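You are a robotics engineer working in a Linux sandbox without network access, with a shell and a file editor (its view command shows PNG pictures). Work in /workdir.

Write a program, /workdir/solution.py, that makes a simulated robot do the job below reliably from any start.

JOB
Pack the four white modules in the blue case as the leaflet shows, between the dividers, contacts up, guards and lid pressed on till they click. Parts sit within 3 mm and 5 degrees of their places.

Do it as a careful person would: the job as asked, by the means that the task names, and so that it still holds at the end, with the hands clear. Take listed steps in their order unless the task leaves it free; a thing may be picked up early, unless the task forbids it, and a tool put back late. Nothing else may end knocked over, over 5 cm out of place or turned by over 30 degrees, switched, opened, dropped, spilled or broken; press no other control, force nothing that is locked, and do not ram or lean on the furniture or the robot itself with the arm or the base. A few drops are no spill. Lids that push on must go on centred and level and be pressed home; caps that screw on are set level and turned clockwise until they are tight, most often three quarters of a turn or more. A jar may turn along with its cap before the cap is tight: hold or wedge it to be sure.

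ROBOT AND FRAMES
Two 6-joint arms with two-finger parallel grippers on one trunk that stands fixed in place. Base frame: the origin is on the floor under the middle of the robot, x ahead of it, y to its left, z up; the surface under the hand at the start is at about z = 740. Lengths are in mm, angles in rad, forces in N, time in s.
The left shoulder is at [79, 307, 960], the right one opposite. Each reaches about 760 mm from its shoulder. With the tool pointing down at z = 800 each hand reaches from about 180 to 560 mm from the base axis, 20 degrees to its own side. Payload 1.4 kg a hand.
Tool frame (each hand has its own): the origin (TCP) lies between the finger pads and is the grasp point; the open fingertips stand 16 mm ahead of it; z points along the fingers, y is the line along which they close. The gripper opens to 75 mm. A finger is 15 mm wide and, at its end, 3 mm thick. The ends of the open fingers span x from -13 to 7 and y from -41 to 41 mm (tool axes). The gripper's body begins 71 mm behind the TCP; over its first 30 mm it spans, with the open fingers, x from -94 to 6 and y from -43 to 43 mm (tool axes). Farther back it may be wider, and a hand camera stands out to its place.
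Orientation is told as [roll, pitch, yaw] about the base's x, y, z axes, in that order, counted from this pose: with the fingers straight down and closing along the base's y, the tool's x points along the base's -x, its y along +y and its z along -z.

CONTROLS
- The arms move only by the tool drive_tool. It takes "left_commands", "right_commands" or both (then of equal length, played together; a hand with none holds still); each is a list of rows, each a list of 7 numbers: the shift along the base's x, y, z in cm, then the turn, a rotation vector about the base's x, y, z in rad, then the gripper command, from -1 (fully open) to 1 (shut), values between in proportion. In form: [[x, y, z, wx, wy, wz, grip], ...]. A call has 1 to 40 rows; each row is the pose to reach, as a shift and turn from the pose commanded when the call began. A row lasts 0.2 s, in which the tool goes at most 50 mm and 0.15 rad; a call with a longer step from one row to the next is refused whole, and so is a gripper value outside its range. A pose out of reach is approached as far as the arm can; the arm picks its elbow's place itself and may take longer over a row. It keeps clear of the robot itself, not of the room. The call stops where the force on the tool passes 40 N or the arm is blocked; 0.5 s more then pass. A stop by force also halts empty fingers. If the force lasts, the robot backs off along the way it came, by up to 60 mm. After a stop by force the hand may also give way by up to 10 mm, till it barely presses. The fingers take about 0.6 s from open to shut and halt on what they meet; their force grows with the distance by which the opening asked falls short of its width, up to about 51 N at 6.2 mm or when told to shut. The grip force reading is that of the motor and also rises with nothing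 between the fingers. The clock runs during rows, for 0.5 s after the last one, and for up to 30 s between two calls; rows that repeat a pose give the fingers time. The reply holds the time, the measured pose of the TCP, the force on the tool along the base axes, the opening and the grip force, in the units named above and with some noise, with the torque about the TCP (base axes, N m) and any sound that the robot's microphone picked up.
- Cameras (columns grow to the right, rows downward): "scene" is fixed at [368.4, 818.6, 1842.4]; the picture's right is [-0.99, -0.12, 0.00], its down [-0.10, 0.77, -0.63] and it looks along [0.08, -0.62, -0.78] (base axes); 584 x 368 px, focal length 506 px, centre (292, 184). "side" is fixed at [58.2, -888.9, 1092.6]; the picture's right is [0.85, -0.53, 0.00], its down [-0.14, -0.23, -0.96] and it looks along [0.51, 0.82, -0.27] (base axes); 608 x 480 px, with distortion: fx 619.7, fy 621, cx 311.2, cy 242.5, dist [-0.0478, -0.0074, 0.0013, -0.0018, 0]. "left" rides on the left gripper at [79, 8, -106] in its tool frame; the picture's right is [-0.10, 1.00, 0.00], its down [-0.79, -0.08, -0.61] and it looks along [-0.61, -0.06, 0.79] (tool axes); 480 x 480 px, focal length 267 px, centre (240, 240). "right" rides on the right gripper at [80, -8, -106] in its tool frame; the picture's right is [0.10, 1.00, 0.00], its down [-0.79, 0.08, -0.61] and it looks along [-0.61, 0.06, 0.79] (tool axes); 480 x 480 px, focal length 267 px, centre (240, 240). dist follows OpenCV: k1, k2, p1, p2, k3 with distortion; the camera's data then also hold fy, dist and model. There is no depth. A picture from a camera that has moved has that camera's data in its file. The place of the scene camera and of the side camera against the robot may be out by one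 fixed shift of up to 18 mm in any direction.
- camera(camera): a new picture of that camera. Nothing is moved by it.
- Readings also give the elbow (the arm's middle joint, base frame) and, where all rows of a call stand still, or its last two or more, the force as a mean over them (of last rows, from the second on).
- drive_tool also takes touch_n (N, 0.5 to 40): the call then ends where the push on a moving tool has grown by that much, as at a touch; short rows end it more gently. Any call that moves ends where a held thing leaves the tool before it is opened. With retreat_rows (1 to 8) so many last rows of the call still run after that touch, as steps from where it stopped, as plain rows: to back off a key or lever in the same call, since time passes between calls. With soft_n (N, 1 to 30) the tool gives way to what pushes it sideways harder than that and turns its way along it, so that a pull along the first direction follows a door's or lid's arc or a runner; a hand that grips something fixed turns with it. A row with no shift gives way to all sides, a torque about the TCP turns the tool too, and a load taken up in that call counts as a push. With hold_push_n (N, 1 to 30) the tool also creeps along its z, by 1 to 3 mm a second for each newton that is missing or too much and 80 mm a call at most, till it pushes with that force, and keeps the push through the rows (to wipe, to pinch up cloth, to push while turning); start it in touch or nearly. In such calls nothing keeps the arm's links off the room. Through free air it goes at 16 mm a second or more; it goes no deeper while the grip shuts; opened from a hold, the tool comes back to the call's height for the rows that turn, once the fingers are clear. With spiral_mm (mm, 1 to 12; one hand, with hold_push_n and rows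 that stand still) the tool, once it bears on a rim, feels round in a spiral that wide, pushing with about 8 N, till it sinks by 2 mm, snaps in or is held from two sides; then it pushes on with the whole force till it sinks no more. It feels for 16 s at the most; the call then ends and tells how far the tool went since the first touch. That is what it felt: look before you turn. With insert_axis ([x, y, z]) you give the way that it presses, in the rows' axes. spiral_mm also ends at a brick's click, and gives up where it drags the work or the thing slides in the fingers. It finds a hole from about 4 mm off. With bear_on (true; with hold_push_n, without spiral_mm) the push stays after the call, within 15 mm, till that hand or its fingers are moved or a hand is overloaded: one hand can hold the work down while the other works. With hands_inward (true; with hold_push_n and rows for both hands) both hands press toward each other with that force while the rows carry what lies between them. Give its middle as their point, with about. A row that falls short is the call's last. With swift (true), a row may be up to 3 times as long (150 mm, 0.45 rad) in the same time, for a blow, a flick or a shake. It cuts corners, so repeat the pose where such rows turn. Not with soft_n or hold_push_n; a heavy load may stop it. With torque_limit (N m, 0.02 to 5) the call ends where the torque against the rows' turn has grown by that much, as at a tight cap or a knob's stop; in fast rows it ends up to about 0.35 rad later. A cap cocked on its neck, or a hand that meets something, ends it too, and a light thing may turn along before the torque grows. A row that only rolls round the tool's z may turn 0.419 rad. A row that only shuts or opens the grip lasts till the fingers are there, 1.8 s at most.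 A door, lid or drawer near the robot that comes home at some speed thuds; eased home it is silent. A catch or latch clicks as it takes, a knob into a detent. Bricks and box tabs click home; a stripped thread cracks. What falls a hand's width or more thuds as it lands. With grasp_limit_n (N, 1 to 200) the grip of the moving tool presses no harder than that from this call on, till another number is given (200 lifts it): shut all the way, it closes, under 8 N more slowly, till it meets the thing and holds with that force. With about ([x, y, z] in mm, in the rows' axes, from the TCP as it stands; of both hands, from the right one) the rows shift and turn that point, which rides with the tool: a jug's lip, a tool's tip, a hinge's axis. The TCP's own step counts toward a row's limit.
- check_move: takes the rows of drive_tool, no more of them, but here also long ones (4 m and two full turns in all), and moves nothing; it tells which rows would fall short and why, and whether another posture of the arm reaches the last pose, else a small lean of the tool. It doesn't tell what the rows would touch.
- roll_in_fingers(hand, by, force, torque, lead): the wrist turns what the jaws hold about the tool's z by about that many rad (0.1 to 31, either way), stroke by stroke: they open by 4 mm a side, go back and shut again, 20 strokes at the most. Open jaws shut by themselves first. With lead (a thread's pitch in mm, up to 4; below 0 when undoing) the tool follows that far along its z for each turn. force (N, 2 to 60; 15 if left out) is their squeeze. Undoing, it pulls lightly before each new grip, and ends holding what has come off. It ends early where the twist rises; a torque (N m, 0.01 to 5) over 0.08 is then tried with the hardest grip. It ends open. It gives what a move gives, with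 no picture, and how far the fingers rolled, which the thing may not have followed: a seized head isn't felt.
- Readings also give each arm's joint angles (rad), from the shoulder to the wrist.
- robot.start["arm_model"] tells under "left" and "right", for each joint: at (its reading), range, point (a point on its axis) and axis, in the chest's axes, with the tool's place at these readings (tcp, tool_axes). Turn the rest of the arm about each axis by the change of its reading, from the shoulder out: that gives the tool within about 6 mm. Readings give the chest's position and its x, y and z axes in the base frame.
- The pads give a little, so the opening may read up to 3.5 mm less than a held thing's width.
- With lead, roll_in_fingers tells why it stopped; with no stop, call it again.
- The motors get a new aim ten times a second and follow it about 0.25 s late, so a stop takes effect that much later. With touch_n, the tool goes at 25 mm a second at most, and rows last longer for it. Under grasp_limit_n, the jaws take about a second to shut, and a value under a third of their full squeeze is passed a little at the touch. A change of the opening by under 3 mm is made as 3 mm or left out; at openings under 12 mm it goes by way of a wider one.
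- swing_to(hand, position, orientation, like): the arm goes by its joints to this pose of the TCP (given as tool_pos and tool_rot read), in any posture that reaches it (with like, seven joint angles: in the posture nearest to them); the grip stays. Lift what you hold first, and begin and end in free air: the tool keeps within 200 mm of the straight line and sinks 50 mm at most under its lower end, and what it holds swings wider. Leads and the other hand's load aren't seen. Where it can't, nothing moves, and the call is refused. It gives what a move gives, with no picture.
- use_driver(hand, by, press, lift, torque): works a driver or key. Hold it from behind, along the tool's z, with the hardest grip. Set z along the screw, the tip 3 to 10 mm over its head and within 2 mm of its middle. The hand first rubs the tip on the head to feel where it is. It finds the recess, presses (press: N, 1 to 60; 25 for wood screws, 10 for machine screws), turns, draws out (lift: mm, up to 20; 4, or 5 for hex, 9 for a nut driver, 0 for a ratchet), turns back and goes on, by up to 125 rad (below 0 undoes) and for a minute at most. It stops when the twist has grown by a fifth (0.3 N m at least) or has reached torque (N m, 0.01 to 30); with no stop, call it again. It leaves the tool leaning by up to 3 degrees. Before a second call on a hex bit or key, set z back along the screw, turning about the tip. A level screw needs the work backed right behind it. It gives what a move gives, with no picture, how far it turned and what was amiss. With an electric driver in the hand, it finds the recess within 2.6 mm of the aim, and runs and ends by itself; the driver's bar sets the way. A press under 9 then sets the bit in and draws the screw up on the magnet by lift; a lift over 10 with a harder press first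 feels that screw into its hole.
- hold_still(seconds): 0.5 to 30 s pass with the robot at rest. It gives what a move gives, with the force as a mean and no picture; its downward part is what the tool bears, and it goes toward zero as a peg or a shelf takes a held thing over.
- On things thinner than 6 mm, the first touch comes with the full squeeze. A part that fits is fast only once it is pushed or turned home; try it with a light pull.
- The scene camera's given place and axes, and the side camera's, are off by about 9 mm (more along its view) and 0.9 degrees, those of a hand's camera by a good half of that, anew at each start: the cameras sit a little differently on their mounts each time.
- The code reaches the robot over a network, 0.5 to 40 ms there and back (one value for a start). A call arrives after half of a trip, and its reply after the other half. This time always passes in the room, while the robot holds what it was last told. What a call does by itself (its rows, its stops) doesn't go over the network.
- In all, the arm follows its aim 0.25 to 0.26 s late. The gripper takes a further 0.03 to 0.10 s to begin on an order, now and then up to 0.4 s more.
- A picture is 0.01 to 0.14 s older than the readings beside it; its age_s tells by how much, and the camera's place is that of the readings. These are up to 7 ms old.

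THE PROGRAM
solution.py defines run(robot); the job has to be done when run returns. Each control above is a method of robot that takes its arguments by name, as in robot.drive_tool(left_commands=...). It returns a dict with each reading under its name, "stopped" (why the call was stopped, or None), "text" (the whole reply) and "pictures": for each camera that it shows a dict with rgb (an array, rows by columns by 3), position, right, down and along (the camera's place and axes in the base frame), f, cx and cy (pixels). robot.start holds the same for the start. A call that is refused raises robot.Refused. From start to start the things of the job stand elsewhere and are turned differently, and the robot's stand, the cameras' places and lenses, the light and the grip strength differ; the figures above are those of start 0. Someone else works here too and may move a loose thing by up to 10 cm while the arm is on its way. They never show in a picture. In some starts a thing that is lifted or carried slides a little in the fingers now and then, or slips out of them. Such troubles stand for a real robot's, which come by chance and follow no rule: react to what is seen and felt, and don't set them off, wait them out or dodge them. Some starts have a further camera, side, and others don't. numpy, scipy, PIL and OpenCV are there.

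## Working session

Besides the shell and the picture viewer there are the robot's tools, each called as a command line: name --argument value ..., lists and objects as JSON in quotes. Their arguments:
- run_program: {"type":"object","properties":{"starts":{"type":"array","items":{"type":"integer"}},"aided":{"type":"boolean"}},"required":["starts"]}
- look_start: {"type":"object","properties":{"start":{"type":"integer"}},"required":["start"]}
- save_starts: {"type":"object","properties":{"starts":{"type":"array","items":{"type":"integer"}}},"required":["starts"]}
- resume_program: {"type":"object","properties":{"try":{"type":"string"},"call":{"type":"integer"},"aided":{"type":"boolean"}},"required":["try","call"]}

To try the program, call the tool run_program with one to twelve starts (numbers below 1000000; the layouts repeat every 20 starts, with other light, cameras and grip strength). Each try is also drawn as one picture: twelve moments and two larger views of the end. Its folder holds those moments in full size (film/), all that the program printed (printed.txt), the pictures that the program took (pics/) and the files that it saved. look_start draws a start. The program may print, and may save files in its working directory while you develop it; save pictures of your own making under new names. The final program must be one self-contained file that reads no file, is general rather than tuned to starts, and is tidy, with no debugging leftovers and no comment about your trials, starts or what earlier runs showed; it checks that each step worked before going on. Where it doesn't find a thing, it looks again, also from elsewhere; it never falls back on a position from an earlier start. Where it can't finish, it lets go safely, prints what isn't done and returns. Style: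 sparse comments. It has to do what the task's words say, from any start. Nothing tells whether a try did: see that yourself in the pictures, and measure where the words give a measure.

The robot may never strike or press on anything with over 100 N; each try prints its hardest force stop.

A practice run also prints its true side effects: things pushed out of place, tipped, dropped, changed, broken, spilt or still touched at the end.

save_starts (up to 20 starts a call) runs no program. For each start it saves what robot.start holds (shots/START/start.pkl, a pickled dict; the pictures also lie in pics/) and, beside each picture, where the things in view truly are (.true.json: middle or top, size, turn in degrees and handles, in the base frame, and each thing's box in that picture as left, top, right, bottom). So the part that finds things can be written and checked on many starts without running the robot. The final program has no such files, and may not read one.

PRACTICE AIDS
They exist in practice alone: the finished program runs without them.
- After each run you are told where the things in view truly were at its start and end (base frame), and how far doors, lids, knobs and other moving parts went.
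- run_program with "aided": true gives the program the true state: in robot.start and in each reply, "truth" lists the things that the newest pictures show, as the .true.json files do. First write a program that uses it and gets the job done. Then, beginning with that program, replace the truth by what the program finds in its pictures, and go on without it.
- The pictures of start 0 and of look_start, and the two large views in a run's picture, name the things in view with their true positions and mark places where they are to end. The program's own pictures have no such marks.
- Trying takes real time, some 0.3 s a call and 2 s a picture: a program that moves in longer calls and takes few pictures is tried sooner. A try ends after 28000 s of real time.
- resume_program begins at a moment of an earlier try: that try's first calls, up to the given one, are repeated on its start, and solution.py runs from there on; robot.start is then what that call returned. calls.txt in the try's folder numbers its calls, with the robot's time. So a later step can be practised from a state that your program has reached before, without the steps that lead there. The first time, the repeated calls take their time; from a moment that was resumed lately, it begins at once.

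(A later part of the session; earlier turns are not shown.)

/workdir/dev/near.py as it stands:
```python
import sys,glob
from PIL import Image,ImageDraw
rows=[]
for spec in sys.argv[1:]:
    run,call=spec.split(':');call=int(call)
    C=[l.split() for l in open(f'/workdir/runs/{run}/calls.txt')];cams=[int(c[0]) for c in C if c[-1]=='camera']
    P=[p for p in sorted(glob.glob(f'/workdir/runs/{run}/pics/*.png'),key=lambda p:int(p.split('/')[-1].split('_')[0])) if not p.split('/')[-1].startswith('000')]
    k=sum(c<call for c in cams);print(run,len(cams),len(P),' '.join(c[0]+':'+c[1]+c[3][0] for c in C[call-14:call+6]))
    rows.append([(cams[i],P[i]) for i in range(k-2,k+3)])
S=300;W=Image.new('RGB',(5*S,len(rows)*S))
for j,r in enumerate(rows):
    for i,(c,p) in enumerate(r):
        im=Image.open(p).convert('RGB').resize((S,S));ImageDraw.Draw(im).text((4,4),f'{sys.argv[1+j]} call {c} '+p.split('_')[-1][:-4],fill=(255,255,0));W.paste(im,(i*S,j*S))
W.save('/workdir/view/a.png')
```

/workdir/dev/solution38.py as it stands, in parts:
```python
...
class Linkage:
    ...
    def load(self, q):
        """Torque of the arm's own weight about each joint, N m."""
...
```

View /workdir/view/a.png

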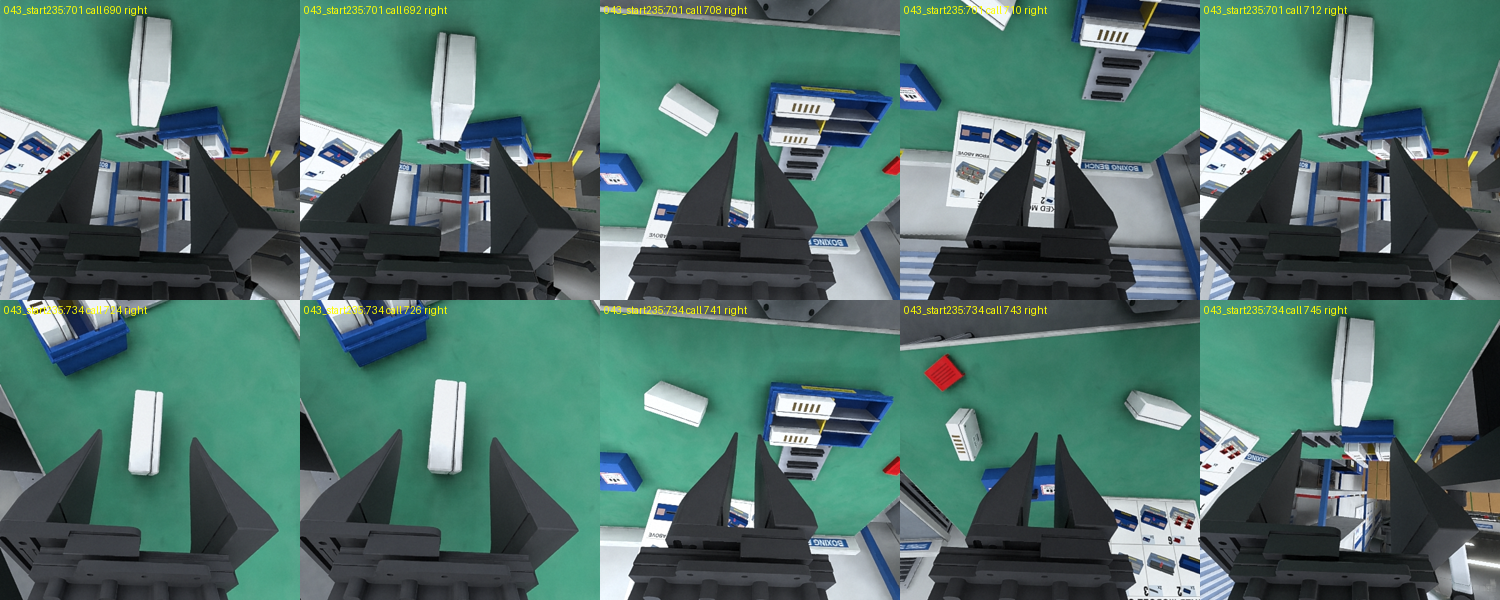

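run_program --starts '[244,245,246,247,248,249,250,251,252,253,254,255]'

```text
start 244: the program ran to its end; ended at 1099 s after 732 calls; force stops 0; side effects: none; picture: runs/044_start244/film.png
truly, at the start (base frame, mm): transit case middle [572.0, -44.0, 764.0], turned -10.0 degrees; long divider middle [595.0, 230.0, 771.0], turned -90.0 degrees; long divider middle [640.0, 230.0, 771.0], turned -90.0 degrees; cross divider middle [550.0, 230.0, 771.0], turned -90.0 degrees; white module middle [492.0, -210.0, 772.0], turned 36.0 degrees; white module middle [465.0, -291.0, 772.0], turned -2.0 degrees; white module middle [483.0, -342.0, 772.0], turned 4.0 degrees; white module middle [537.0, -478.0, 772.0], turned -19.0 degrees; contact guard middle [387.0, 67.0, 746.0], turned 3.0 degrees; contact guard middle [402.0, 205.0, 746.0], turned -6.0 degrees; contact guard middle [404.0, 274.0, 746.0], turned 21.0 degrees; contact guard middle [385.0, 348.0, 746.0], turned -28.0 degrees; case lid middle [612.0, -278.0, 773.0], turned -90.0 degrees
truly, at the end (base frame, mm): transit case middle [374.0, -8.0, 764.0], turned -90.0 degrees; long divider middle [360.0, -9.0, 767.0], turned 90.0 degrees; long divider middle [388.0, -9.0, 767.0], turned 90.0 degrees; cross divider middle [374.0, -9.0, 767.0], turned 0.0 degrees; white module middle [406.0, -59.0, 776.0], turned 90.0 degrees; white module middle [406.0, 39.0, 776.0], turned 90.0 degrees; white module middle [340.0, 41.0, 776.0], turned 90.0 degrees; white module middle [340.0, -59.0, 776.0], turned 90.0 degrees; contact guard middle [406.0, 39.0, 805.0], turned -90.0 degrees; contact guard middle [340.0, -59.0, 805.0], turned -90.0 degrees; contact guard middle [340.0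, 41.0, 805.0], turned -90.0 degrees; contact guard middle [406.0, -59.0, 805.0], turned -90.0 degrees; case lid middle [374.0, -8.0, 812.0], turned -90.0 degrees
The case is packed and its lid has clicked.

start 245: the program ran to its end; ended at 1125 s after 762 calls; force stops 0; side effects: none; picture: runs/044_start245/film.png
truly, at the start (base frame, mm): transit case middle [573.0, -143.0, 764.0], turned 50.0 degrees; long divider middle [595.0, 130.0, 771.0], turned -90.0 degrees; long divider middle [640.0, 130.0, 771.0], turned -90.0 degrees; cross divider middle [550.0, 130.0, 771.0], turned -90.0 degrees; white module middle [392.0, -251.0, 772.0], turned 9.0 degrees; white module middle [441.0, -363.0, 772.0], turned -22.0 degrees; white module middle [465.0, -458.0, 772.0], turned 17.0 degrees; white module middle [494.0, -569.0, 772.0], turned 11.0 degrees; contact guard middle [361.0, -108.0, 746.0], turned -1.0 degrees; contact guard middle [536.0, 31.0, 746.0], turned -8.0 degrees; contact guard middle [363.0, 141.0, 746.0], turned 21.0 degrees; contact guard middle [445.0, 167.0, 746.0], turned -46.0 degrees; case lid middle [604.0, -395.0, 773.0], turned -91.0 degrees
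truly, at the end (base frame, mm): transit case middle [374.0, -45.0, 764.0], turned 89.0 degrees; long divider middle [388.0, -46.0, 767.0], turned 89.0 degrees; long divider middle [359.0, -46.0, 767.0], turned 89.0 degrees; cross divider middle [373.0, -46.0, 767.0], turned 178.0 degrees; white module middle [406.0, 2.0, 776.0], turned 88.0 degrees; white module middle [341.0, 5.0, 776.0], turned 89.0 degrees; white module middle [339.0, -95.0, 776.0], turned 88.0 degrees; white module middle [404.0, -96.0, 776.0], turned 88.0 degrees; contact guard middle [406.0, 2.0, 805.0], turned 88.0 degrees; contact guard middle [404.0, -96.0, 805.0], turned -92.0 degrees; contact guard middle [341.0, 5.0, 805.0], turned -91.0 degrees; contact guard middle [339.0, -95.0, 805.0], turned -92.0 degrees; case lid middle [374.0, -45.0, 812.0], turned -92.0 degrees
The case is packed and its lid has clicked.

start 246: the program ran to its end; ended at 1109 s after 713 calls; force stops 0; side effects: none; picture: runs/044_start246/film.png
truly, at the start (base frame, mm): transit case middle [385.0, -256.0, 764.0], turned 179.0 degrees; long divider middle [495.0, 80.0, 771.0], turned -90.0 degrees; long divider middle [540.0, 80.0, 771.0], turned -90.0 degrees; cross divider middle [450.0, 80.0, 771.0], turned -90.0 degrees; white module middle [289.0, -358.0, 772.0], turned -16.0 degrees; white module middle [289.0, -445.0, 772.0], turned 5.0 degrees; white module middle [401.0, -502.0, 772.0], turned -37.0 degrees; white module middle [329.0, -600.0, 772.0], turned -18.0 degrees; contact guard middle [504.0, -96.0, 746.0], turned -7.0 degrees; contact guard middle [405.0, -61.0, 746.0], turned 156.0 degrees; contact guard middle [307.0, 88.0, 746.0], turned 0.0 degrees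; contact guard middle [289.0, 177.0, 746.0], turned 91.0 degrees; case lid middle [608.0, -472.0, 773.0], turned -118.0 degrees
truly, at the end (base frame, mm): transit case middle [336.0, -15.0, 764.0], turned 98.0 degrees; long divider middle [321.0, -17.0, 767.0], turned -82.0 degrees; long divider middle [350.0, -13.0, 767.0], turned 98.0 degrees; cross divider middle [336.0, -14.0, 767.0], turned 8.0 degrees; white module middle [361.0, 39.0, 776.0], turned 98.0 degrees; white module middle [296.0, 29.0, 776.0], turned 98.0 degrees; white module middle [374.0, -59.0, 776.0], turned 98.0 degrees; white module middle [310.0, -68.0, 776.0], turned 98.0 degrees; contact guard middle [296.0, 29.0, 805.0], turned 98.0 degrees; contact guard middle [361.0, 39.0, 805.0], turned 98.0 degrees; contact guard middle [374.0, -59.0, 805.0], turned -82.0 degrees; contact guard middle [310.0, -68.0, 805.0], turned -82.0 degrees; case lid middle [336.0, -15.0, 812.0], turned -82.0 degrees
The case is packed and its lid has clicked.

start 247: the program ran to its end; ended at 1206 s after 821 calls; force stops 0; side effects: none; picture: runs/044_start247/film.png
truly, at the start (base frame, mm): transit case middle [507.0, -145.0, 764.0], turned -105.0 degrees; long divider middle [545.0, 130.0, 771.0], turned -90.0 degrees; long divider middle [590.0, 130.0, 771.0], turned -90.0 degrees; cross divider middle [500.0, 130.0, 771.0], turned -90.0 degrees; white module middle [328.0, -226.0, 772.0], turned 23.0 degrees; white module middle [352.0, -351.0, 772.0], turned -10.0 degrees; white module middle [356.0, -440.0, 772.0], turned 10.0 degrees; white module middle [453.0, -555.0, 772.0], turned 39.0 degrees; contact guard middle [359.0, -70.0, 746.0], turned -9.0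 degrees; contact guard middle [379.0, 36.0, 746.0], turned 25.0 degrees; contact guard middle [427.0, 128.0, 746.0], turned 1.0 degrees; contact guard middle [432.0, 240.0, 746.0], turned 6.0 degrees; case lid middle [576.0, -452.0, 773.0], turned -91.0 degrees
truly, at the end (base frame, mm): transit case middle [356.0, 2.0, 764.0], turned -88.0 degrees; long divider middle [370.0, 3.0, 767.0], turned 92.0 degrees; long divider middle [341.0, 2.0, 767.0], turned 92.0 degrees; cross divider middle [356.0, 2.0, 767.0], turned 1.0 degrees; white module middle [389.0, -47.0, 776.0], turned 91.0 degrees; white module middle [320.0, 51.0, 776.0], turned 92.0 degrees; white module middle [323.0, -49.0, 776.0], turned 92.0 degrees; white module middle [386.0, 51.0, 776.0], turned 91.0 degrees; contact guard middle [320.0, 51.0, 805.0], turned -89.0 degrees; contact guard middle [386.0, 51.0, 805.0], turned -89.0 degrees; contact guard middle [323.0, -49.0, 805.0], turned -89.0 degrees; contact guard middle [389.0, -47.0, 805.0], turned -89.0 degrees; case lid middle [356.0, 2.0, 812.0], turned -89.0 degrees
The case is packed and its lid has clicked.

start 248: the program ran to its end; ended at 1116 s after 721 calls; force stops 0; side effects: none; picture: runs/044_start248/film.png
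truly, at the start (base frame, mm): transit case middle [571.0, -112.0, 764.0], turned -103.0 degrees; long divider middle [595.0, 180.0, 771.0], turned -90.0 degrees; long divider middle [640.0, 180.0, 771.0], turned -90.0 degrees; cross divider middle [550.0, 180.0, 771.0], turned -90.0 degrees; white module middle [404.0, -256.0, 772.0], turned -22.0 degrees; white module middle [405.0, -341.0, 772.0], turned -8.0 degrees; white module middle [445.0, -398.0, 772.0], turned 3.0 degrees; white module middle [414.0, -462.0, 772.0], turned -11.0 degrees; contact guard middle [437.0, -49.0, 746.0], turned 19.0 degrees; contact guard middle [380.0, 107.0, 746.0], turned -16.0 degrees; contact guard middle [429.0, 185.0, 746.0], turned -171.0 degrees; contact guard middle [464.0, 284.0, 746.0], turned 28.0 degrees; case lid middle [612.0, -375.0, 773.0], turned -89.0 degrees
truly, at the end (base frame, mm): transit case middle [364.0, -12.0, 764.0], turned -91.0 degrees; long divider middle [378.0, -11.0, 767.0], turned 89.0 degrees; long divider middle [349.0, -12.0, 767.0], turned 89.0 degrees; cross divider middle [364.0, -12.0, 767.0], turned -1.0 degrees; white module middle [331.0, 39.0, 776.0], turned 88.0 degrees; white module middle [396.0, 36.0, 776.0], turned 89.0 degrees; white module middle [329.0, -62.0, 776.0], turned 89.0 degrees; white module middle [394.0, -63.0, 776.0], turned 89.0 degrees; contact guard middle [329.0, -62.0, 805.0], turned 89.0 degrees; contact guard middle [331.0, 39.0, 805.0], turned -91.0 degrees; contact guard middle [396.0, 36.0, 805.0], turned 89.0 degrees; contact guard middle [394.0, -63.0, 805.0], turned -91.0 degrees; case lid middle [364.0, -12.0, 812.0], turned 89.0 degrees
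The case is packed and its lid has clicked.

start 249: the program ran to its end; ended at 1239 s after 820 calls; force stops 0; side effects: none; picture: runs/044_start249/film.png
truly, at the start (base frame, mm): transit case middle [439.0, -264.0, 764.0], turned 165.0 degrees; long divider middle [545.0, 30.0, 771.0], turned -90.0 degrees; long divider middle [590.0, 30.0, 771.0], turned -90.0 degrees; cross divider middle [500.0, 30.0, 771.0], turned -90.0 degrees; white module middle [403.0, -403.0, 772.0], turned 14.0 degrees; white module middle [349.0, -491.0, 772.0], turned 7.0 degrees; white module middle [475.0, -476.0, 772.0], turned -19.0 degrees; white module middle [478.0, -586.0, 772.0], turned -75.0 degrees; contact guard middle [484.0, -85.0, 746.0], turned -15.0 degrees; contact guard middle [400.0, -133.0, 746.0], turned 37.0 degrees; contact guard middle [379.0, 29.0, 746.0], turned 21.0 degrees; contact guard middle [456.0, 142.0, 746.0], turned -10.0 degrees; case lid middle [658.0, -514.0, 773.0], turned -111.0 degrees
truly, at the end (base frame, mm): transit case middle [354.0, 3.0, 764.0], turned 84.0 degrees; long divider middle [340.0, 4.0, 767.0], turned -96.0 degrees; long divider middle [368.0, 1.0, 767.0], turned 84.0 degrees; cross divider middle [354.0, 2.0, 767.0], turned -6.0 degrees; white module middle [381.0, -50.0, 776.0], turned 84.0 degrees; white module middle [326.0, 55.0, 776.0], turned 84.0 degrees; white module middle [316.0, -44.0, 776.0], turned 84.0 degrees; white module middle [391.0, 48.0, 776.0], turned 84.0 degrees; contact guard middle [326.0, 55.0, 805.0], turned 84.0 degrees; contact guard middle [381.0, -50.0, 805.0], turned 84.0 degrees; contact guard middle [316.0, -44.0, 805.0], turned -96.0 degrees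; contact guard middle [391.0, 48.0, 805.0], turned -96.0 degrees; case lid middle [354.0, 3.0, 812.0], turned -96.0 degrees
The case is packed and its lid has clicked.

start 250: the program ran to its end; ended at 984 s after 676 calls; force stops 0; side effects: none; picture: runs/044_start250/film.png
truly, at the start (base frame, mm): transit case middle [536.0, -47.0, 764.0], turned -90.0 degrees; long divider middle [545.0, 230.0, 771.0], turned -90.0 degrees; long divider middle [590.0, 230.0, 771.0], turned -90.0 degrees; cross divider middle [500.0, 230.0, 771.0], turned -90.0 degrees; white module middle [370.0, -209.0, 772.0], turned 18.0 degrees; white module middle [398.0, -298.0, 772.0], turned -8.0 degrees; white module middle [406.0, -369.0, 772.0], turned 9.0 degrees; white module middle [462.0, -471.0, 772.0], turned 13.0 degrees; contact guard middle [330.0, 61.0, 746.0], turned -3.0 degrees; contact guard middle [376.0, 148.0, 746.0], turned -28.0 degrees; contact guard middle [462.0, 130.0, 746.0], turned -22.0 degrees; contact guard middle [415.0, 294.0, 746.0], turned -46.0 degrees; case lid middle [560.0, -296.0, 773.0], turned -85.0 degrees
truly, at the end (base frame, mm): transit case middle [364.0, -41.0, 764.0], turned -98.0 degrees; long divider middle [378.0, -44.0, 767.0], turned -98.0 degrees; long divider middle [350.0, -39.0, 767.0], turned 82.0 degrees; cross divider middle [364.0, -42.0, 767.0], turned -9.0 degrees; white module middle [388.0, -96.0, 776.0], turned 82.0 degrees; white module middle [402.0, 2.0, 776.0], turned 82.0 degrees; white module middle [338.0, 13.0, 776.0], turned 82.0 degrees; white module middle [323.0, -87.0, 776.0], turned 82.0 degrees; contact guard middle [338.0, 13.0, 805.0], turned -98.0 degrees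; contact guard middle [402.0, 2.0, 805.0], turned -98.0 degrees; contact guard middle [323.0, -87.0, 805.0], turned -98.0 degrees; contact guard middle [388.0, -96.0, 805.0], turned -98.0 degrees; case lid middle [364.0, -41.0, 812.0], turned 82.0 degrees
The case is packed and its lid has clicked.

start 251: the program ran to its end; ended at 1237 s after 802 calls; force stops 0; side effects: none; picture: runs/044_start251/film.png
truly, at the start (base frame, mm): transit case middle [465.0, -310.0, 764.0], turned -88.0 degrees; long divider middle [495.0, -20.0, 771.0], turned -90.0 degrees; long divider middle [540.0, -20.0, 771.0], turned -90.0 degrees; cross divider middle [450.0, -20.0, 771.0], turned -90.0 degrees; white module middle [271.0, -339.0, 772.0], turned 32.0 degrees; white module middle [435.0, -534.0, 772.0], turned 10.0 degrees; white module middle [294.0, -576.0, 772.0], turned 7.0 degrees; white module middle [328.0, -657.0, 772.0], turned -13.0 degrees; contact guard middle [341.0, -176.0, 746.0], turned -3.0 degrees; contact guard middle [318.0, -105.0, 746.0], turned 19.0 degrees; contact guard middle [303.0, 21.0, 746.0], turned -8.0 degrees; contact guard middle [304.0, 98.0, 746.0], turned -20.0 degrees; case lid middle [615.0, -581.0, 773.0], turned -111.0 degrees
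truly, at the end (base frame, mm): transit case middle [348.0, -27.0, 764.0], turned -91.0 degrees; long divider middle [334.0, -28.0, 767.0], turned -91.0 degrees; long divider middle [362.0, -28.0, 767.0], turned 89.0 degrees; cross divider middle [348.0, -28.0, 767.0], turned 180.0 degrees; white module middle [378.0, -78.0, 776.0], turned 89.0 degrees; white module middle [315.0, 21.0, 776.0], turned 90.0 degrees; white module middle [314.0, -77.0, 776.0], turned 89.0 degrees; white module middle [380.0, 21.0, 776.0], turned 89.0 degrees; contact guard middle [315.0, 21.0, 805.0], turned 89.0 degrees; contact guard middle [380.0, 21.0, 805.0], turned -91.0 degrees; contact guard middle [378.0, -78.0, 805.0], turned -91.0 degrees; contact guard middle [314.0, -77.0, 805.0], turned -91.0 degrees; case lid middle [348.0, -27.0, 812.0], turned -91.0 degrees
The case is packed and its lid has clicked.

start 252: the program ran to its end; ended at 1133 s after 740 calls; force stops 0; side effects: none; picture: runs/044_start252/film.png
truly, at the start (base frame, mm): transit case middle [572.0, -113.0, 764.0], turned -42.0 degrees; long divider middle [595.0, 180.0, 771.0], turned -90.0 degrees; long divider middle [640.0, 180.0, 771.0], turned -90.0 degrees; cross divider middle [550.0, 180.0, 771.0], turned -90.0 degrees; white module middle [368.0, -207.0, 772.0], turned -10.0 degrees; white module middle [415.0, -344.0, 772.0], turned 11.0 degrees; white module middle [419.0, -414.0, 772.0], turned -8.0 degrees; white module middle [462.0, -504.0, 772.0], turned 78.0 degrees; contact guard middle [406.0, 50.0, 746.0], turned -16.0 degrees; contact guard middle [359.0, 117.0, 746.0], turned -5.0 degrees; contact guard middle [404.0, 188.0, 746.0], turned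 0.0 degrees; contact guard middle [529.0, 293.0, 746.0], turned 6.0 degrees; case lid middle [603.0, -395.0, 773.0], turned -92.0 degrees
truly, at the end (base frame, mm): transit case middle [388.0, -11.0, 764.0], turned -90.0 degrees; long divider middle [373.0, -11.0, 767.0], turned 90.0 degrees; long divider middle [402.0, -11.0, 767.0], turned 90.0 degrees; cross divider middle [387.0, -12.0, 767.0], turned 179.0 degrees; white module middle [353.0, 37.0, 776.0], turned 90.0 degrees; white module middle [420.0, -61.0, 776.0], turned 91.0 degrees; white module middle [354.0, -61.0, 776.0], turned 91.0 degrees; white module middle [419.0, 37.0, 776.0], turned 90.0 degrees; contact guard middle [419.0, 37.0, 805.0], turned -90.0 degrees; contact guard middle [420.0, -61.0, 805.0], turned -89.0 degrees; contact guard middle [354.0, -61.0, 805.0], turned -90.0 degrees; contact guard middle [353.0, 37.0, 805.0], turned -90.0 degrees; case lid middle [388.0, -11.0, 812.0], turned -90.0 degrees
The case is packed and its lid has clicked.

start 253: the program ran to its end; ended at 1083 s after 731 calls; force stops 0; side effects: none; picture: runs/044_start253/film.png
truly, at the start (base frame, mm): transit case middle [545.0, -39.0, 764.0], turned -107.0 degrees; long divider middle [545.0, 230.0, 771.0], turned -90.0 degrees; long divider middle [590.0, 230.0, 771.0], turned -90.0 degrees; cross divider middle [500.0, 230.0, 771.0], turned -90.0 degrees; white module middle [406.0, -229.0, 772.0], turned -5.0 degrees; white module middle [401.0, -294.0, 772.0], turned -12.0 degrees; white module middle [393.0, -376.0, 772.0], turned 0.0 degrees; white module middle [393.0, -459.0, 772.0], turned 23.0 degrees; contact guard middle [403.0, 29.0, 746.0],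 turned 17.0 degrees; contact guard middle [313.0, 92.0, 746.0], turned 12.0 degrees; contact guard middle [416.0, 144.0, 746.0], turned 0.0 degrees; contact guard middle [501.0, 343.0, 746.0], turned -105.0 degrees; case lid middle [587.0, -329.0, 773.0], turned -92.0 degrees
truly, at the end (base frame, mm): transit case middle [354.0, -30.0, 764.0], turned -99.0 degrees; long divider middle [368.0, -33.0, 767.0], turned -99.0 degrees; long divider middle [340.0, -29.0, 767.0], turned 81.0 degrees; cross divider middle [354.0, -31.0, 767.0], turned -9.0 degrees; white module middle [313.0, -75.0, 776.0], turned 81.0 degrees; white module middle [393.0, 13.0, 776.0], turned 81.0 degrees; white module middle [328.0, 22.0, 776.0], turned 81.0 degrees; white module middle [378.0, -85.0, 776.0], turned 81.0 degrees; contact guard middle [313.0, -75.0, 805.0], turned -99.0 degrees; contact guard middle [328.0, 22.0, 805.0], turned -99.0 degrees; contact guard middle [393.0, 13.0, 805.0], turned -99.0 degrees; contact guard middle [378.0, -85.0, 805.0], turned 81.0 degrees; case lid middle [354.0, -30.0, 812.0], turned -99.0 degrees
The case is packed and its lid has clicked.

start 254: the program ran to its end; ended at 1120 s after 734 calls; force stops 0; side effects: none; picture: runs/044_start254/film.png
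truly, at the start (base frame, mm): transit case middle [560.0, -101.0, 764.0], turned -86.0 degrees; long divider middle [595.0, 180.0, 771.0], turned -90.0 degrees; long divider middle [640.0, 180.0, 771.0], turned -90.0 degrees; cross divider middle [550.0, 180.0, 771.0], turned -90.0 degrees; white module middle [383.0, -234.0, 772.0], turned 0.0 degrees; white module middle [478.0, -304.0, 772.0], turned -23.0 degrees; white module middle [381.0, -419.0, 772.0], turned 3.0 degrees; white module middle [410.0, -506.0, 772.0], turned 2.0 degrees; contact guard middle [400.0, -11.0, 746.0], turned 9.0 degrees; contact guard middle [543.0, 65.0, 746.0], turned 4.0 degrees; contact guard middle [379.0, 114.0, 746.0], turned -26.0 degrees; contact guard middle [426.0, 238.0, 746.0], turned -176.0 degrees; case lid middle [633.0, -367.0, 773.0], turned -107.0 degrees
truly, at the end (base frame, mm): transit case middle [361.0, 37.0, 764.0], turned -99.0 degrees; long divider middle [346.0, 38.0, 767.0], turned 81.0 degrees; long divider middle [374.0, 34.0, 767.0], turned 81.0 degrees; cross divider middle [360.0, 35.0, 767.0], turned 171.0 degrees; white module middle [384.0, -18.0, 776.0], turned 81.0 degrees; white module middle [319.0, -9.0, 776.0], turned 81.0 degrees; white module middle [399.0, 78.0, 776.0], turned 81.0 degrees; white module middle [334.0, 89.0, 776.0], turned 81.0 degrees; contact guard middle [384.0, -18.0, 805.0], turned -99.0 degrees; contact guard middle [334.0, 89.0, 805.0], turned -99.0 degrees; contact guard middle [319.0, -9.0, 805.0], turned -99.0 degrees; contact guard middle [399.0, 78.0, 805.0], turned 81.0 degrees; case lid middle [361.0, 37.0, 812.0], turned -99.0 degrees
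The case is packed and its lid has clicked.

start 255: the program ran to its end; ended at 1157 s after 763 calls; force stops 0; side effects: none; picture: runs/044_start255/film.png
truly, at the start (base frame, mm): transit case middle [462.0, -311.0, 764.0], turned -75.0 degrees; long divider middle [495.0, -20.0, 771.0], turned -90.0 degrees; long divider middle [540.0, -20.0, 771.0], turned -90.0 degrees; cross divider middle [450.0, -20.0, 771.0], turned -90.0 degrees; white module middle [284.0, -401.0, 772.0], turned 31.0 degrees; white module middle [268.0, -521.0, 772.0], turned -7.0 degrees; white module middle [388.0, -617.0, 772.0], turned 7.0 degrees; white module middle [363.0, -688.0, 772.0], turned 172.0 degrees; contact guard middle [307.0, -201.0, 746.0], turned 8.0 degrees; contact guard middle [334.0, -81.0, 746.0], turned -30.0 degrees; contact guard middle [342.0, 3.0, 746.0], turned -22.0 degrees; contact guard middle [440.0, 122.0, 746.0], turned -141.0 degrees; case lid middle [559.0, -593.0, 773.0], turned -89.0 degrees
truly, at the end (base frame, mm): transit case middle [353.0, -18.0, 764.0], turned -92.0 degrees; long divider middle [339.0, -18.0, 767.0], turned -92.0 degrees; long divider middle [367.0, -19.0, 767.0], turned -92.0 degrees; cross divider middle [353.0, -19.0, 767.0], turned 179.0 degrees; white module middle [383.0, -70.0, 776.0], turned 88.0 degrees; white module middle [317.0, -68.0, 776.0], turned 88.0 degrees; white module middle [387.0, 29.0, 776.0], turned 88.0 degrees; white module middle [321.0, 32.0, 776.0], turned -93.0 degrees; contact guard middle [383.0, -70.0, 805.0], turned 88.0 degrees; contact guard middle [317.0, -68.0, 805.0], turned -92.0 degrees; contact guard middle [387.0, 29.0, 805.0], turned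 -92.0 degrees; contact guard middle [321.0, 32.0, 805.0], turned 88.0 degrees; case lid middle [353.0, -18.0, 812.0], turned 88.0 degrees
The case is packed and its lid has clicked.
```

```bash
cd /workdir && cp solution.py dev/solution44.py && cp -r src dev/src44 && ls runs/044_start244 && for s in $(seq 244 255); do echo "$s: $(cat runs/044_start$s/printed.txt | tail -1) | swing_to at: $(awk '$NF=="swing_to"{printf "%s ",$1}' runs/044_start$s/calls.txt)"; done
python3 - <<'E'
import numpy as np
# case; long x2; cross; modules x4; guards x4; lid  (x, y, degrees), as reported at the end of each try
D={244:[(374,-8,-90),(360,-9,90),(388,-9,90),(374,-9,0),(406,-59,90),(406,39,90),(340,41,90),(340,-59,90),(406,39,-90),(340,-59,-90),(340,41,-90),(406,-59,-90),(374,-8,-90)],
245:[(374,-45,89),(388,-46,89),(359,-46,89),(373,-46,178),(406,2,88),(341,5,89),(339,-95,88),(404,-96,88),(406,2,88),(404,-96,-92),(341,5,-91),(339,-95,-92),(374,-45,-92)],
246:[(336,-15,98),(321,-17,-82),(350,-13,98),(336,-14,8),(361,39,98),(296,29,98),(374,-59,98),(310,-68,98),(296,29,98),(361,39,98),(374,-59,-82),(310,-68,-82),(336,-15,-82)],
247:[(356,2,-88),(370,3,92),(341,2,92),(356,2,1),(389,-47,91),(320,51,92),(323,-49,92),(386,51,91),(320,51,-89),(386,51,-89),(323,-49,-89),(389,-47,-89),(356,2,-89)],
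248:[(364,-12,-91),(378,-11,89),(349,-12,89),(364,-12,-1),(331,39,88),(396,36,89),(329,-62,89),(394,-63,89),(329,-62,89),(331,39,-91),(396,36,89),(394,-63,-91),(364,-12,89)],
249:[(354,3,84),(340,4,-96),(368,1,84),(354,2,-6),(381,-50,84),(326,55,84),(316,-44,84),(391,48,84),(326,55,84),(381,-50,84),(316,-44,-96),(391,48,-96),(354,3,-96)],
250:[(364,-41,-98),(378,-44,-98),(350,-39,82),(364,-42,-9),(388,-96,82),(402,2,82),(338,13,82),(323,-87,82),(338,13,-98),(402,2,-98),(323,-87,-98),(388,-96,-98),(364,-41,82)],
251:[(348,-27,-91),(334,-28,-91),(362,-28,89),(348,-28,180),(378,-78,89),(315,21,90),(314,-77,89),(380,21,89),(315,21,89),(380,21,-91),(378,-78,-91),(314,-77,-91),(348,-27,-91)],
252:[(388,-11,-90),(373,-11,90),(402,-11,90),(387,-12,179),(353,37,90),(420,-61,91),(354,-61,91),(419,37,90),(419,37,-90),(420,-61,-89),(354,-61,-90),(353,37,-90),(388,-11,-90)],
253:[(354,-30,-99),(368,-33,-99),(340,-29,81),(354,-31,-9),(313,-75,81),(393,13,81),(328,22,81),(378,-85,81),(313,-75,-99),(328,22,-99),(393,13,-99),(378,-85,81),(354,-30,-99)],
254:[(361,37,-99),(346,38,81),(374,34,81),(360,35,171),(384,-18,81),(319,-9,81),(399,78,81),(334,89,81),(384,-18,-99),(334,89,-99),(319,-9,-99),(399,78,81),(361,37,-99)],
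255:[(353,-18,-92),(339,-18,-92),(367,-19,-92),(353,-19,179),(383,-70,88),(317,-68,88),(387,29,88),(321,32,-93),(383,-70,88),(317,-68,-92),(387,29,-92),(321,32,88),(353,-18,88)]}
aim=[(0,14.4)]*2+[(0,0)]+[(49.5,33.2)]*8+[(0,0)]
for s,d in D.items():
    d=np.array(d,float);z=((d[1:,0]-d[0,0])+1j*(d[1:,1]-d[0,1]))*np.exp(-1j*np.radians(d[0,2]))
    e=np.hypot(abs(z.real)-np.array(aim)[:,0],abs(z.imag)-np.array(aim)[:,1]);a=abs((d[1:,2]-d[0,2]+45)%90-45)
    print(s,'worst mm %.1f'%e.max(),'worst deg',a.max())
E
```

```text
calls.txt
film
film.png
pics
printed.txt
solution.py
244: The case is packed and its lid has clicked. | swing_to at: 1 2 
245: The case is packed and its lid has clicked. | swing_to at: 1 2 
246: The case is packed and its lid has clicked. | swing_to at: 1 2 422 
247: The case is packed and its lid has clicked. | swing_to at: 1 2 
248: The case is packed and its lid has clicked. | swing_to at: 1 2 
249: The case is packed and its lid has clicked. | swing_to at: 1 2 618 
250: The case is packed and its lid has clicked. | swing_to at: 1 2 
251: The case is packed and its lid has clicked. | swing_to at: 1 2 
252: The case is packed and its lid has clicked. | swing_to at: 1 2 326 327 
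253: The case is packed and its lid has clicked. | swing_to at: 1 2 
254: The case is packed and its lid has clicked. | swing_to at: 1 2 
255: The case is packed and its lid has clicked. | swing_to at: 1 2 
244 worst mm 2.8 worst deg 0.0
245 worst mm 2.8 worst deg 1.0
246 worst mm 1.8 worst deg 0.0
247 worst mm 2.2 worst deg 1.0
248 worst mm 2.5 worst deg 1.0
249 worst mm 1.4 worst deg 0.0
250 worst mm 2.4 worst deg 1.0
251 worst mm 2.5 worst deg 1.0
252 worst mm 2.7 worst deg 1.0
253 worst mm 2.3 worst deg 0.0
254 worst mm 3.7 worst deg 0.0
255 worst mm 2.0 worst deg 1.0
```

View /workdir/runs/044_start249/film.png

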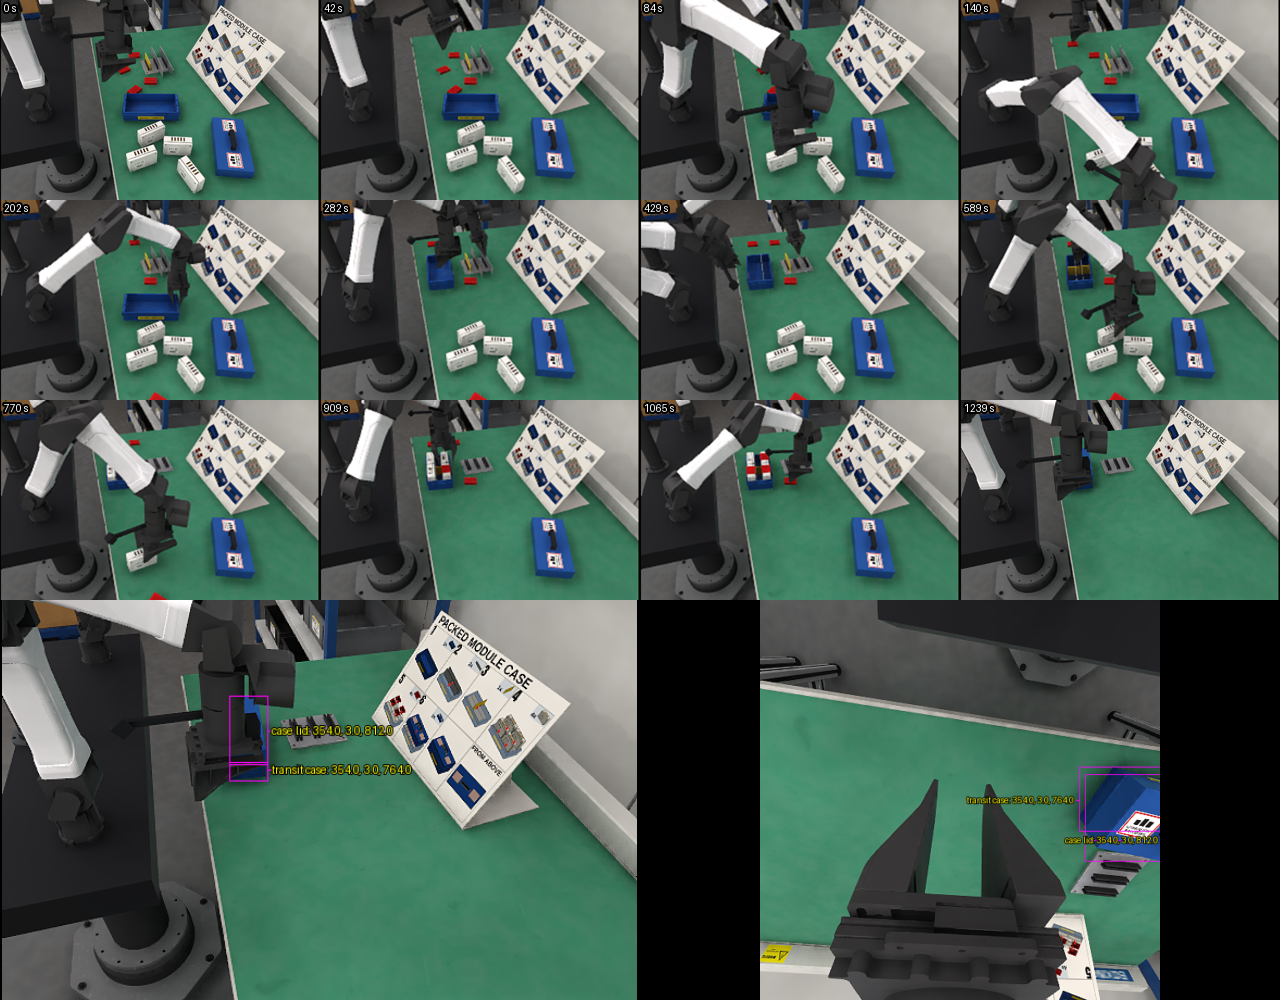

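```bash
cd /workdir && python3 dev/near.py 044_start246:422 044_start249:618 044_start252:326; f=$(ls shots/*/*scene*.true.json shots/*/pics/*scene*.true.json start0/pics/*true.json 2>/dev/null | head -1); echo $f; head -c 1500 $f; echo; python3 - <<'E'
import pickle
f=open('/workdir/runs/043_start242/log.pkl','rb');s=pickle.load(f);print(s['truth'][:3])
E
grep -n camera runs/044_start254/calls.txt | tail -32 | tr '\n' ';'
```

```text
044_start246 161 161 409:619.5d 410:620.6d 411:621.7d 412:622.8d 413:623.9d 414:625.0d 415:626.2d 416:628.1d 417:629.0d 418:632.8d 419:641.3d 420:643.8d 421:649.8d 422:650.6s 423:651.9d 424:658.2d 425:664.5d 426:664.5c 427:664.5c 428:669.0d
044_start249 166 166 605:911.4d 606:911.4c 607:913.4d 608:914.5d 609:915.6d 610:916.7d 611:917.9d 612:919.0d 613:920.9d 614:921.8d 615:926.4d 616:934.3d 617:938.1d 618:938.8s 619:940.1d 620:944.0d 621:948.4d 622:948.4c 623:948.4c 624:951.8d
044_start252 163 163 313:465.3d 314:465.3c 315:467.3d 316:467.3c 317:469.4d 318:470.6d 319:471.7d 320:472.8d 321:473.9d 322:475.9d 323:476.8d 324:481.9d 325:484.8d 326:485.5s 327:486.2s 328:487.3d 329:490.2d 330:490.3c 331:503.4d 332:503.4c
shots/0/pics/000_scene.true.json
{"time_s": 0.0, "things": [{"name": "transit case", "centre": [572.0, -127.0, 764.0], "size": [220.0, 115.0, 48.0], "yaw": -23.0, "tilt": 0, "foot_top_z": [740.0, 788.0], "box": [209, 120, 297, 183]}, {"name": "long divider", "centre": [595.0, 180.0, 771.0], "size": [204.0, 3.0, 46.0], "yaw": -90.0, "tilt": 0, "foot_top_z": [748.0, 794.0], "box": [214, 201, 233, 281]}, {"name": "long divider", "centre": [640.0, 180.0, 771.0], "size": [204.0, 3.0, 46.0], "yaw": -90.0, "tilt": 0, "foot_top_z": [748.0, 794.0], "box": [195, 199, 216, 279]}, {"name": "cross divider", "centre": [550.0, 180.0, 771.0], "size":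 [99.0, 3.0, 46.0], "yaw": -90.0, "tilt": 0, "foot_top_z": [748.0, 794.0], "box": [238, 219, 247, 264]}, {"name": "white module", "centre": [418.0, -283.0, 772.0], "size": [94.0, 32.0, 64.0], "yaw": 10.0, "tilt": 0, "foot_top_z": [740.0, 804.0], "box": [295, 103, 328, 126]}, {"name": "white module", "centre": [461.0, -351.0, 772.0], "size": [94.0, 32.0, 64.0], "yaw": -2.0, "tilt": 0, "foot_top_z": [740.0, 804.0], "box": [284, 85, 316, 108]}, {"name": "white module", "centre": [453.0, -411.0, 772.0], "size": [94.0, 32.0, 64.0], "yaw": -12.0, "tilt": 0, "foot_top_z": [740.0, 804.0], "box": [288, 72, 320, 99]}, {"name": "white module", "centre": [453.0, -525.0, 772.0], "size": [94.0, 32.0, 64.0], "yaw": 14.0, "tilt": 0, "foot_top_z": [740.0, 804.0], "box": [292, 51, 322, 73]}, {"name": "contact guard", "centre": [510.0, 27.0, 746.0], "size": [56.0, 38.0, 13.0], "yaw": 35.0, "tilt":
[{'name': 'transit case', 'centre': [594.0, -58.0, 764.0], 'size': [220.0, 115.0, 48.0], 'yaw': -102.0, 'tilt': 0, 'foot_top_z': [740.0, 788.0]}, {'name': 'long divider', 'centre': [595.0, 230.0, 771.0], 'size': [204.0, 3.0, 46.0], 'yaw': -90.0, 'tilt': 0, 'foot_top_z': [748.0, 794.0]}, {'name': 'long divider', 'centre': [640.0, 230.0, 771.0], 'size': [204.0, 3.0, 46.0], 'yaw': -90.0, 'tilt': 0, 'foot_top_z': [748.0, 794.0]}]
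610:610 915.3 s camera;611:611 915.3 s camera;622:622 931.4 s camera;623:623 931.4 s camera;625:625 940.9 s camera;627:627 943.1 s camera;641:641 967.4 s camera;642:642 967.4 s camera;644:644 972.1 s camera;645:645 972.1 s camera;652:652 982.3 s camera;653:653 982.3 s camera;664:664 997.5 s camera;665:665 997.5 s camera;667:667 1005.0 s camera;672:672 1014.9 s camera;674:674 1020.4 s camera;676:676 1023.0 s camera;686:686 1050.0 s camera;687:687 1050.0 s camera;694:694 1059.9 s camera;695:695 1059.9 s camera;697:697 1063.7 s camera;698:698 1063.7 s camera;706:706 1074.3 s camera;707:707 1074.3 s camera;712:712 1082.0 s camera;713:713 1082.0 s camera;717:717 1088.4 s camera;718:718 1088.4 s camera;729:729 1104.3 s camera;730:730 1104.3 s camera;
```

View /workdir/view/a.png

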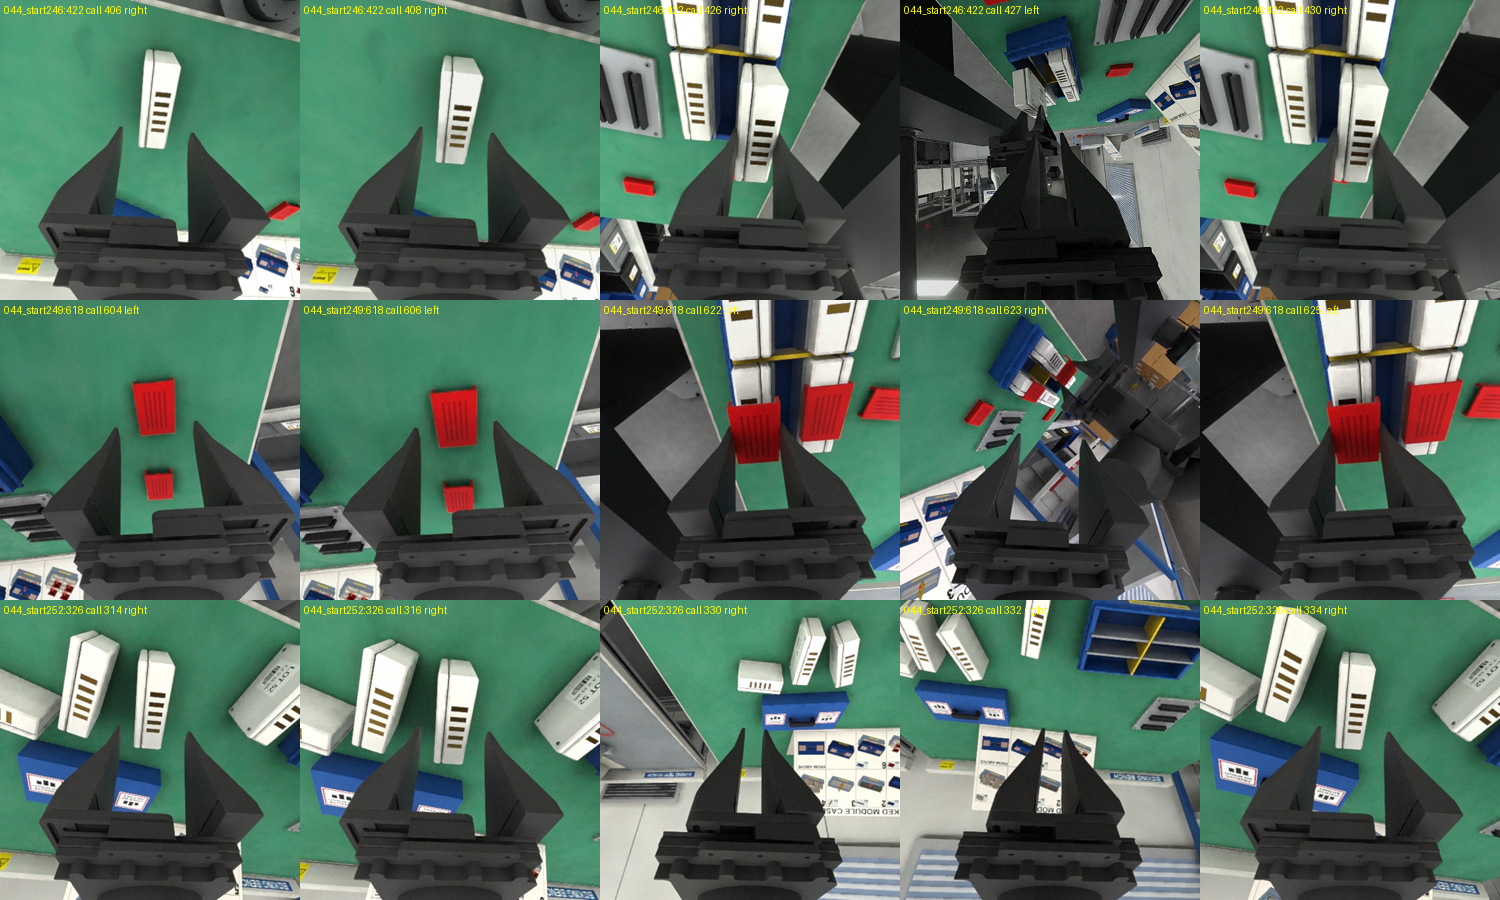

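```bash
cd /workdir && ls runs/03[5-7]*/states.pkl runs/042*/states.pkl | wc -l; cat > dev/drift.py <<'E'
import pickle,sys,glob,numpy as np
np.set_printoptions(precision=1,suppress=True,linewidth=220)
def states(run):
    f=open(run+'/states.pkl','rb');out=[]
    while True:
        try: out.append(pickle.load(f))
        except EOFError: return out
rows={}
for run in sorted(sum([glob.glob('runs/'+p+'*') for p in sys.argv[1:]],[])):
    try: S=states(run)
    except FileNotFoundError: continue
    N=[l.split() for l in open(run+'/notes.txt')]
    ends=[int(l[0]) for l in N if l[1]=='seated'];ends=sorted(set(ends));hands=[l[-7] if 0 else ('L' if 'left' in l else 'R') for l in N if len(l)>1 and l[1]=='PACK']
    if len(ends)!=12 or len(hands)!=12: continue
    res=[]
    for e in ends:
        st=next((s for s in S if s[0]>e),S[-1])[2]['things'];R=st[0][1][:2,:2];r=[]
        def off(i,nom):
            p=st[i][1][:2,3];return R@(p-np.sign(p)*nom)
        for idx,nom in (([4,5],(0,14.4)),([3],(0,0)),(range(6,10),(49.5,33.2))):
            v=[off(i,np.array(nom)) for i in idx if st[i][0]==0];r+=list(np.mean(v,0)) if v else [np.nan]*2
        res.append(r)
    rows[run]=np.array(res);print(run,''.join(hands),'cross',np.array(res)[[2,6,10],2:4].ravel(),'mods',np.array(res)[[3,6,10],4:].ravel())
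print('stage: long xy, cross xy, modules xy (world axes)');print(np.nanmean(list(rows.values()),0))
E
python3 dev/drift.py 035 036 037 042 2>/dev/null
```

```text
36
runs/035_start200 LLLRRRRLLLLR cross [0.4 0.3 0.6 0.4 0.5 0.4] mods [-0.2 -0.5 -0.3 -0.3 -0.4 -0.4]
runs/035_start205 LLLRRRRRLLLR cross [0.5 0.2 0.3 0.1 0.3 0.1] mods [-0.2  0.2 -0.3 -0.6 -0.4 -0.7]
runs/035_start206 LLLRRRRRLLRR cross [-0.1  0.3 -0.4  0.4 -0.3  0.2] mods [ 0.4 -0.4 -0.2 -0.1 -0.4 -0.2]
runs/035_start212 LLLRRRRLLLLR cross [-0.   0.4 -0.1  0.4 -0.1  0.3] mods [-0.2 -0.7 -0.3 -1.  -0.5 -1.3]
runs/035_start213 LLLRRRRLLLLR cross [0.2 0.5 0.4 0.6 0.4 0.6] mods [-0.1  0.6 -0.4 -0.2 -0.5 -0.1]
runs/035_start215 RRRRRRRRLLLR cross [ 0.2 -0.7 -0.  -0.7 -0.1 -0.7] mods [-0.2 -1.1 -0.3 -1.  -0.6 -1.2]
runs/035_start217 LLLRRRRLLLLR cross [0.2 0.6 0.  1.  0.  1. ] mods [-0.3 -0.1 -0.5 -0.5 -0.6 -0.2]
runs/035_start218 LLLRRRRLLRLR cross [ 0.5 -0.1  0.3 -0.6  0.3 -0.7] mods [ 0.1  0.7 -0.3 -0.5 -0.4 -0.6]
runs/036_start221 LLLRRRRLLLLR cross [-0.2  0.9 -0.4  0.6 -0.4  0.6] mods [-0.3 -1.5 -0.3 -1.  -0.4 -1. ]
runs/036_start222 LLLRRRRLLLLR cross [ 0.2 -0.1  0.6 -0.   0.6 -0. ] mods [-0.2 -0.2 -0.1 -0.6 -0.2 -0.6]
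runs/036_start223 LLLRRRRLLLLR cross [-0.1  0.3  0.   0.2 -0.   0.2] mods [ 0.1 -0.1 -0.  -0.5 -0.2 -0.3]
runs/036_start225 LLLRRRRLRLLR cross [0.3 0.1 0.2 0.  0.2 0.1] mods [-0.2 -0.2 -0.4 -0.8 -0.4 -0.9]
runs/036_start226 LLLRRRRRLLRR cross [0.4 0.4 0.4 0.5 0.4 0.4] mods [-0.1  0.2 -0.1 -0.1 -0.3  0. ]
runs/036_start227 LLLRRRRLLLLR cross [-0.1  0.2 -0.2 -0.1 -0.2 -0.3] mods [-0.5 -0.6 -0.6 -0.7 -0.7 -0.7]
runs/036_start228 LLLRRRRLLRLR cross [0.6 0.7 0.9 0.9 0.9 0.9] mods [-0.2 -0.5 -0.3 -0.6 -0.4 -0.6]
runs/036_start229 LLLRRRRRLLRR cross [ 0.1 -0.2  0.2 -0.2  0.2 -0.3] mods [-0.2 -1.1 -0.3 -0.8 -0.5 -0.8]
runs/036_start230 LLLRRRRLLLLR cross [ 0.1  0.3 -0.1  0.1 -0.1  0.1] mods [ 0.1 -0.2 -0.  -0.6 -0.3 -0.5]
runs/036_start231 RRRRRRRLLLRR cross [ 0.2 -0.1 -0.1 -0.1 -0.1 -0.2] mods [ 0.1  0.  -0.1 -0.8 -0.3 -0.8]
runs/042_start237 LLLRRRRLLLLR cross [ 0.1 -0.  -0.3  0.1 -0.4  0.1] mods [-0.2 -0.  -0.3  0.1 -0.4  0.5]
stage: long xy, cross xy, modules xy (world axes)
[[-0.5  0.   nan  nan  nan  nan]
 [-0.6  0.1  nan  nan  nan  nan]
 [-0.6  0.2  0.2  0.2  nan  nan]
 [-0.6  0.2  0.2  0.3 -0.1 -0.3]
 [-0.6  0.2  0.2  0.3 -0.2 -0.5]
 [-0.6  0.2  0.1  0.2 -0.3 -0.5]
 [-0.6  0.2  0.1  0.2 -0.3 -0.6]
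 [-0.6  0.2  0.1  0.2 -0.3 -0.5]
 [-0.7  0.2  0.1  0.2 -0.3 -0.5]
 [-0.7  0.2  0.1  0.2 -0.4 -0.6]
 [-0.7  0.2  0.1  0.2 -0.4 -0.5]
 [-0.7  0.2  0.1  0.2 -0.4 -0.5]]
```

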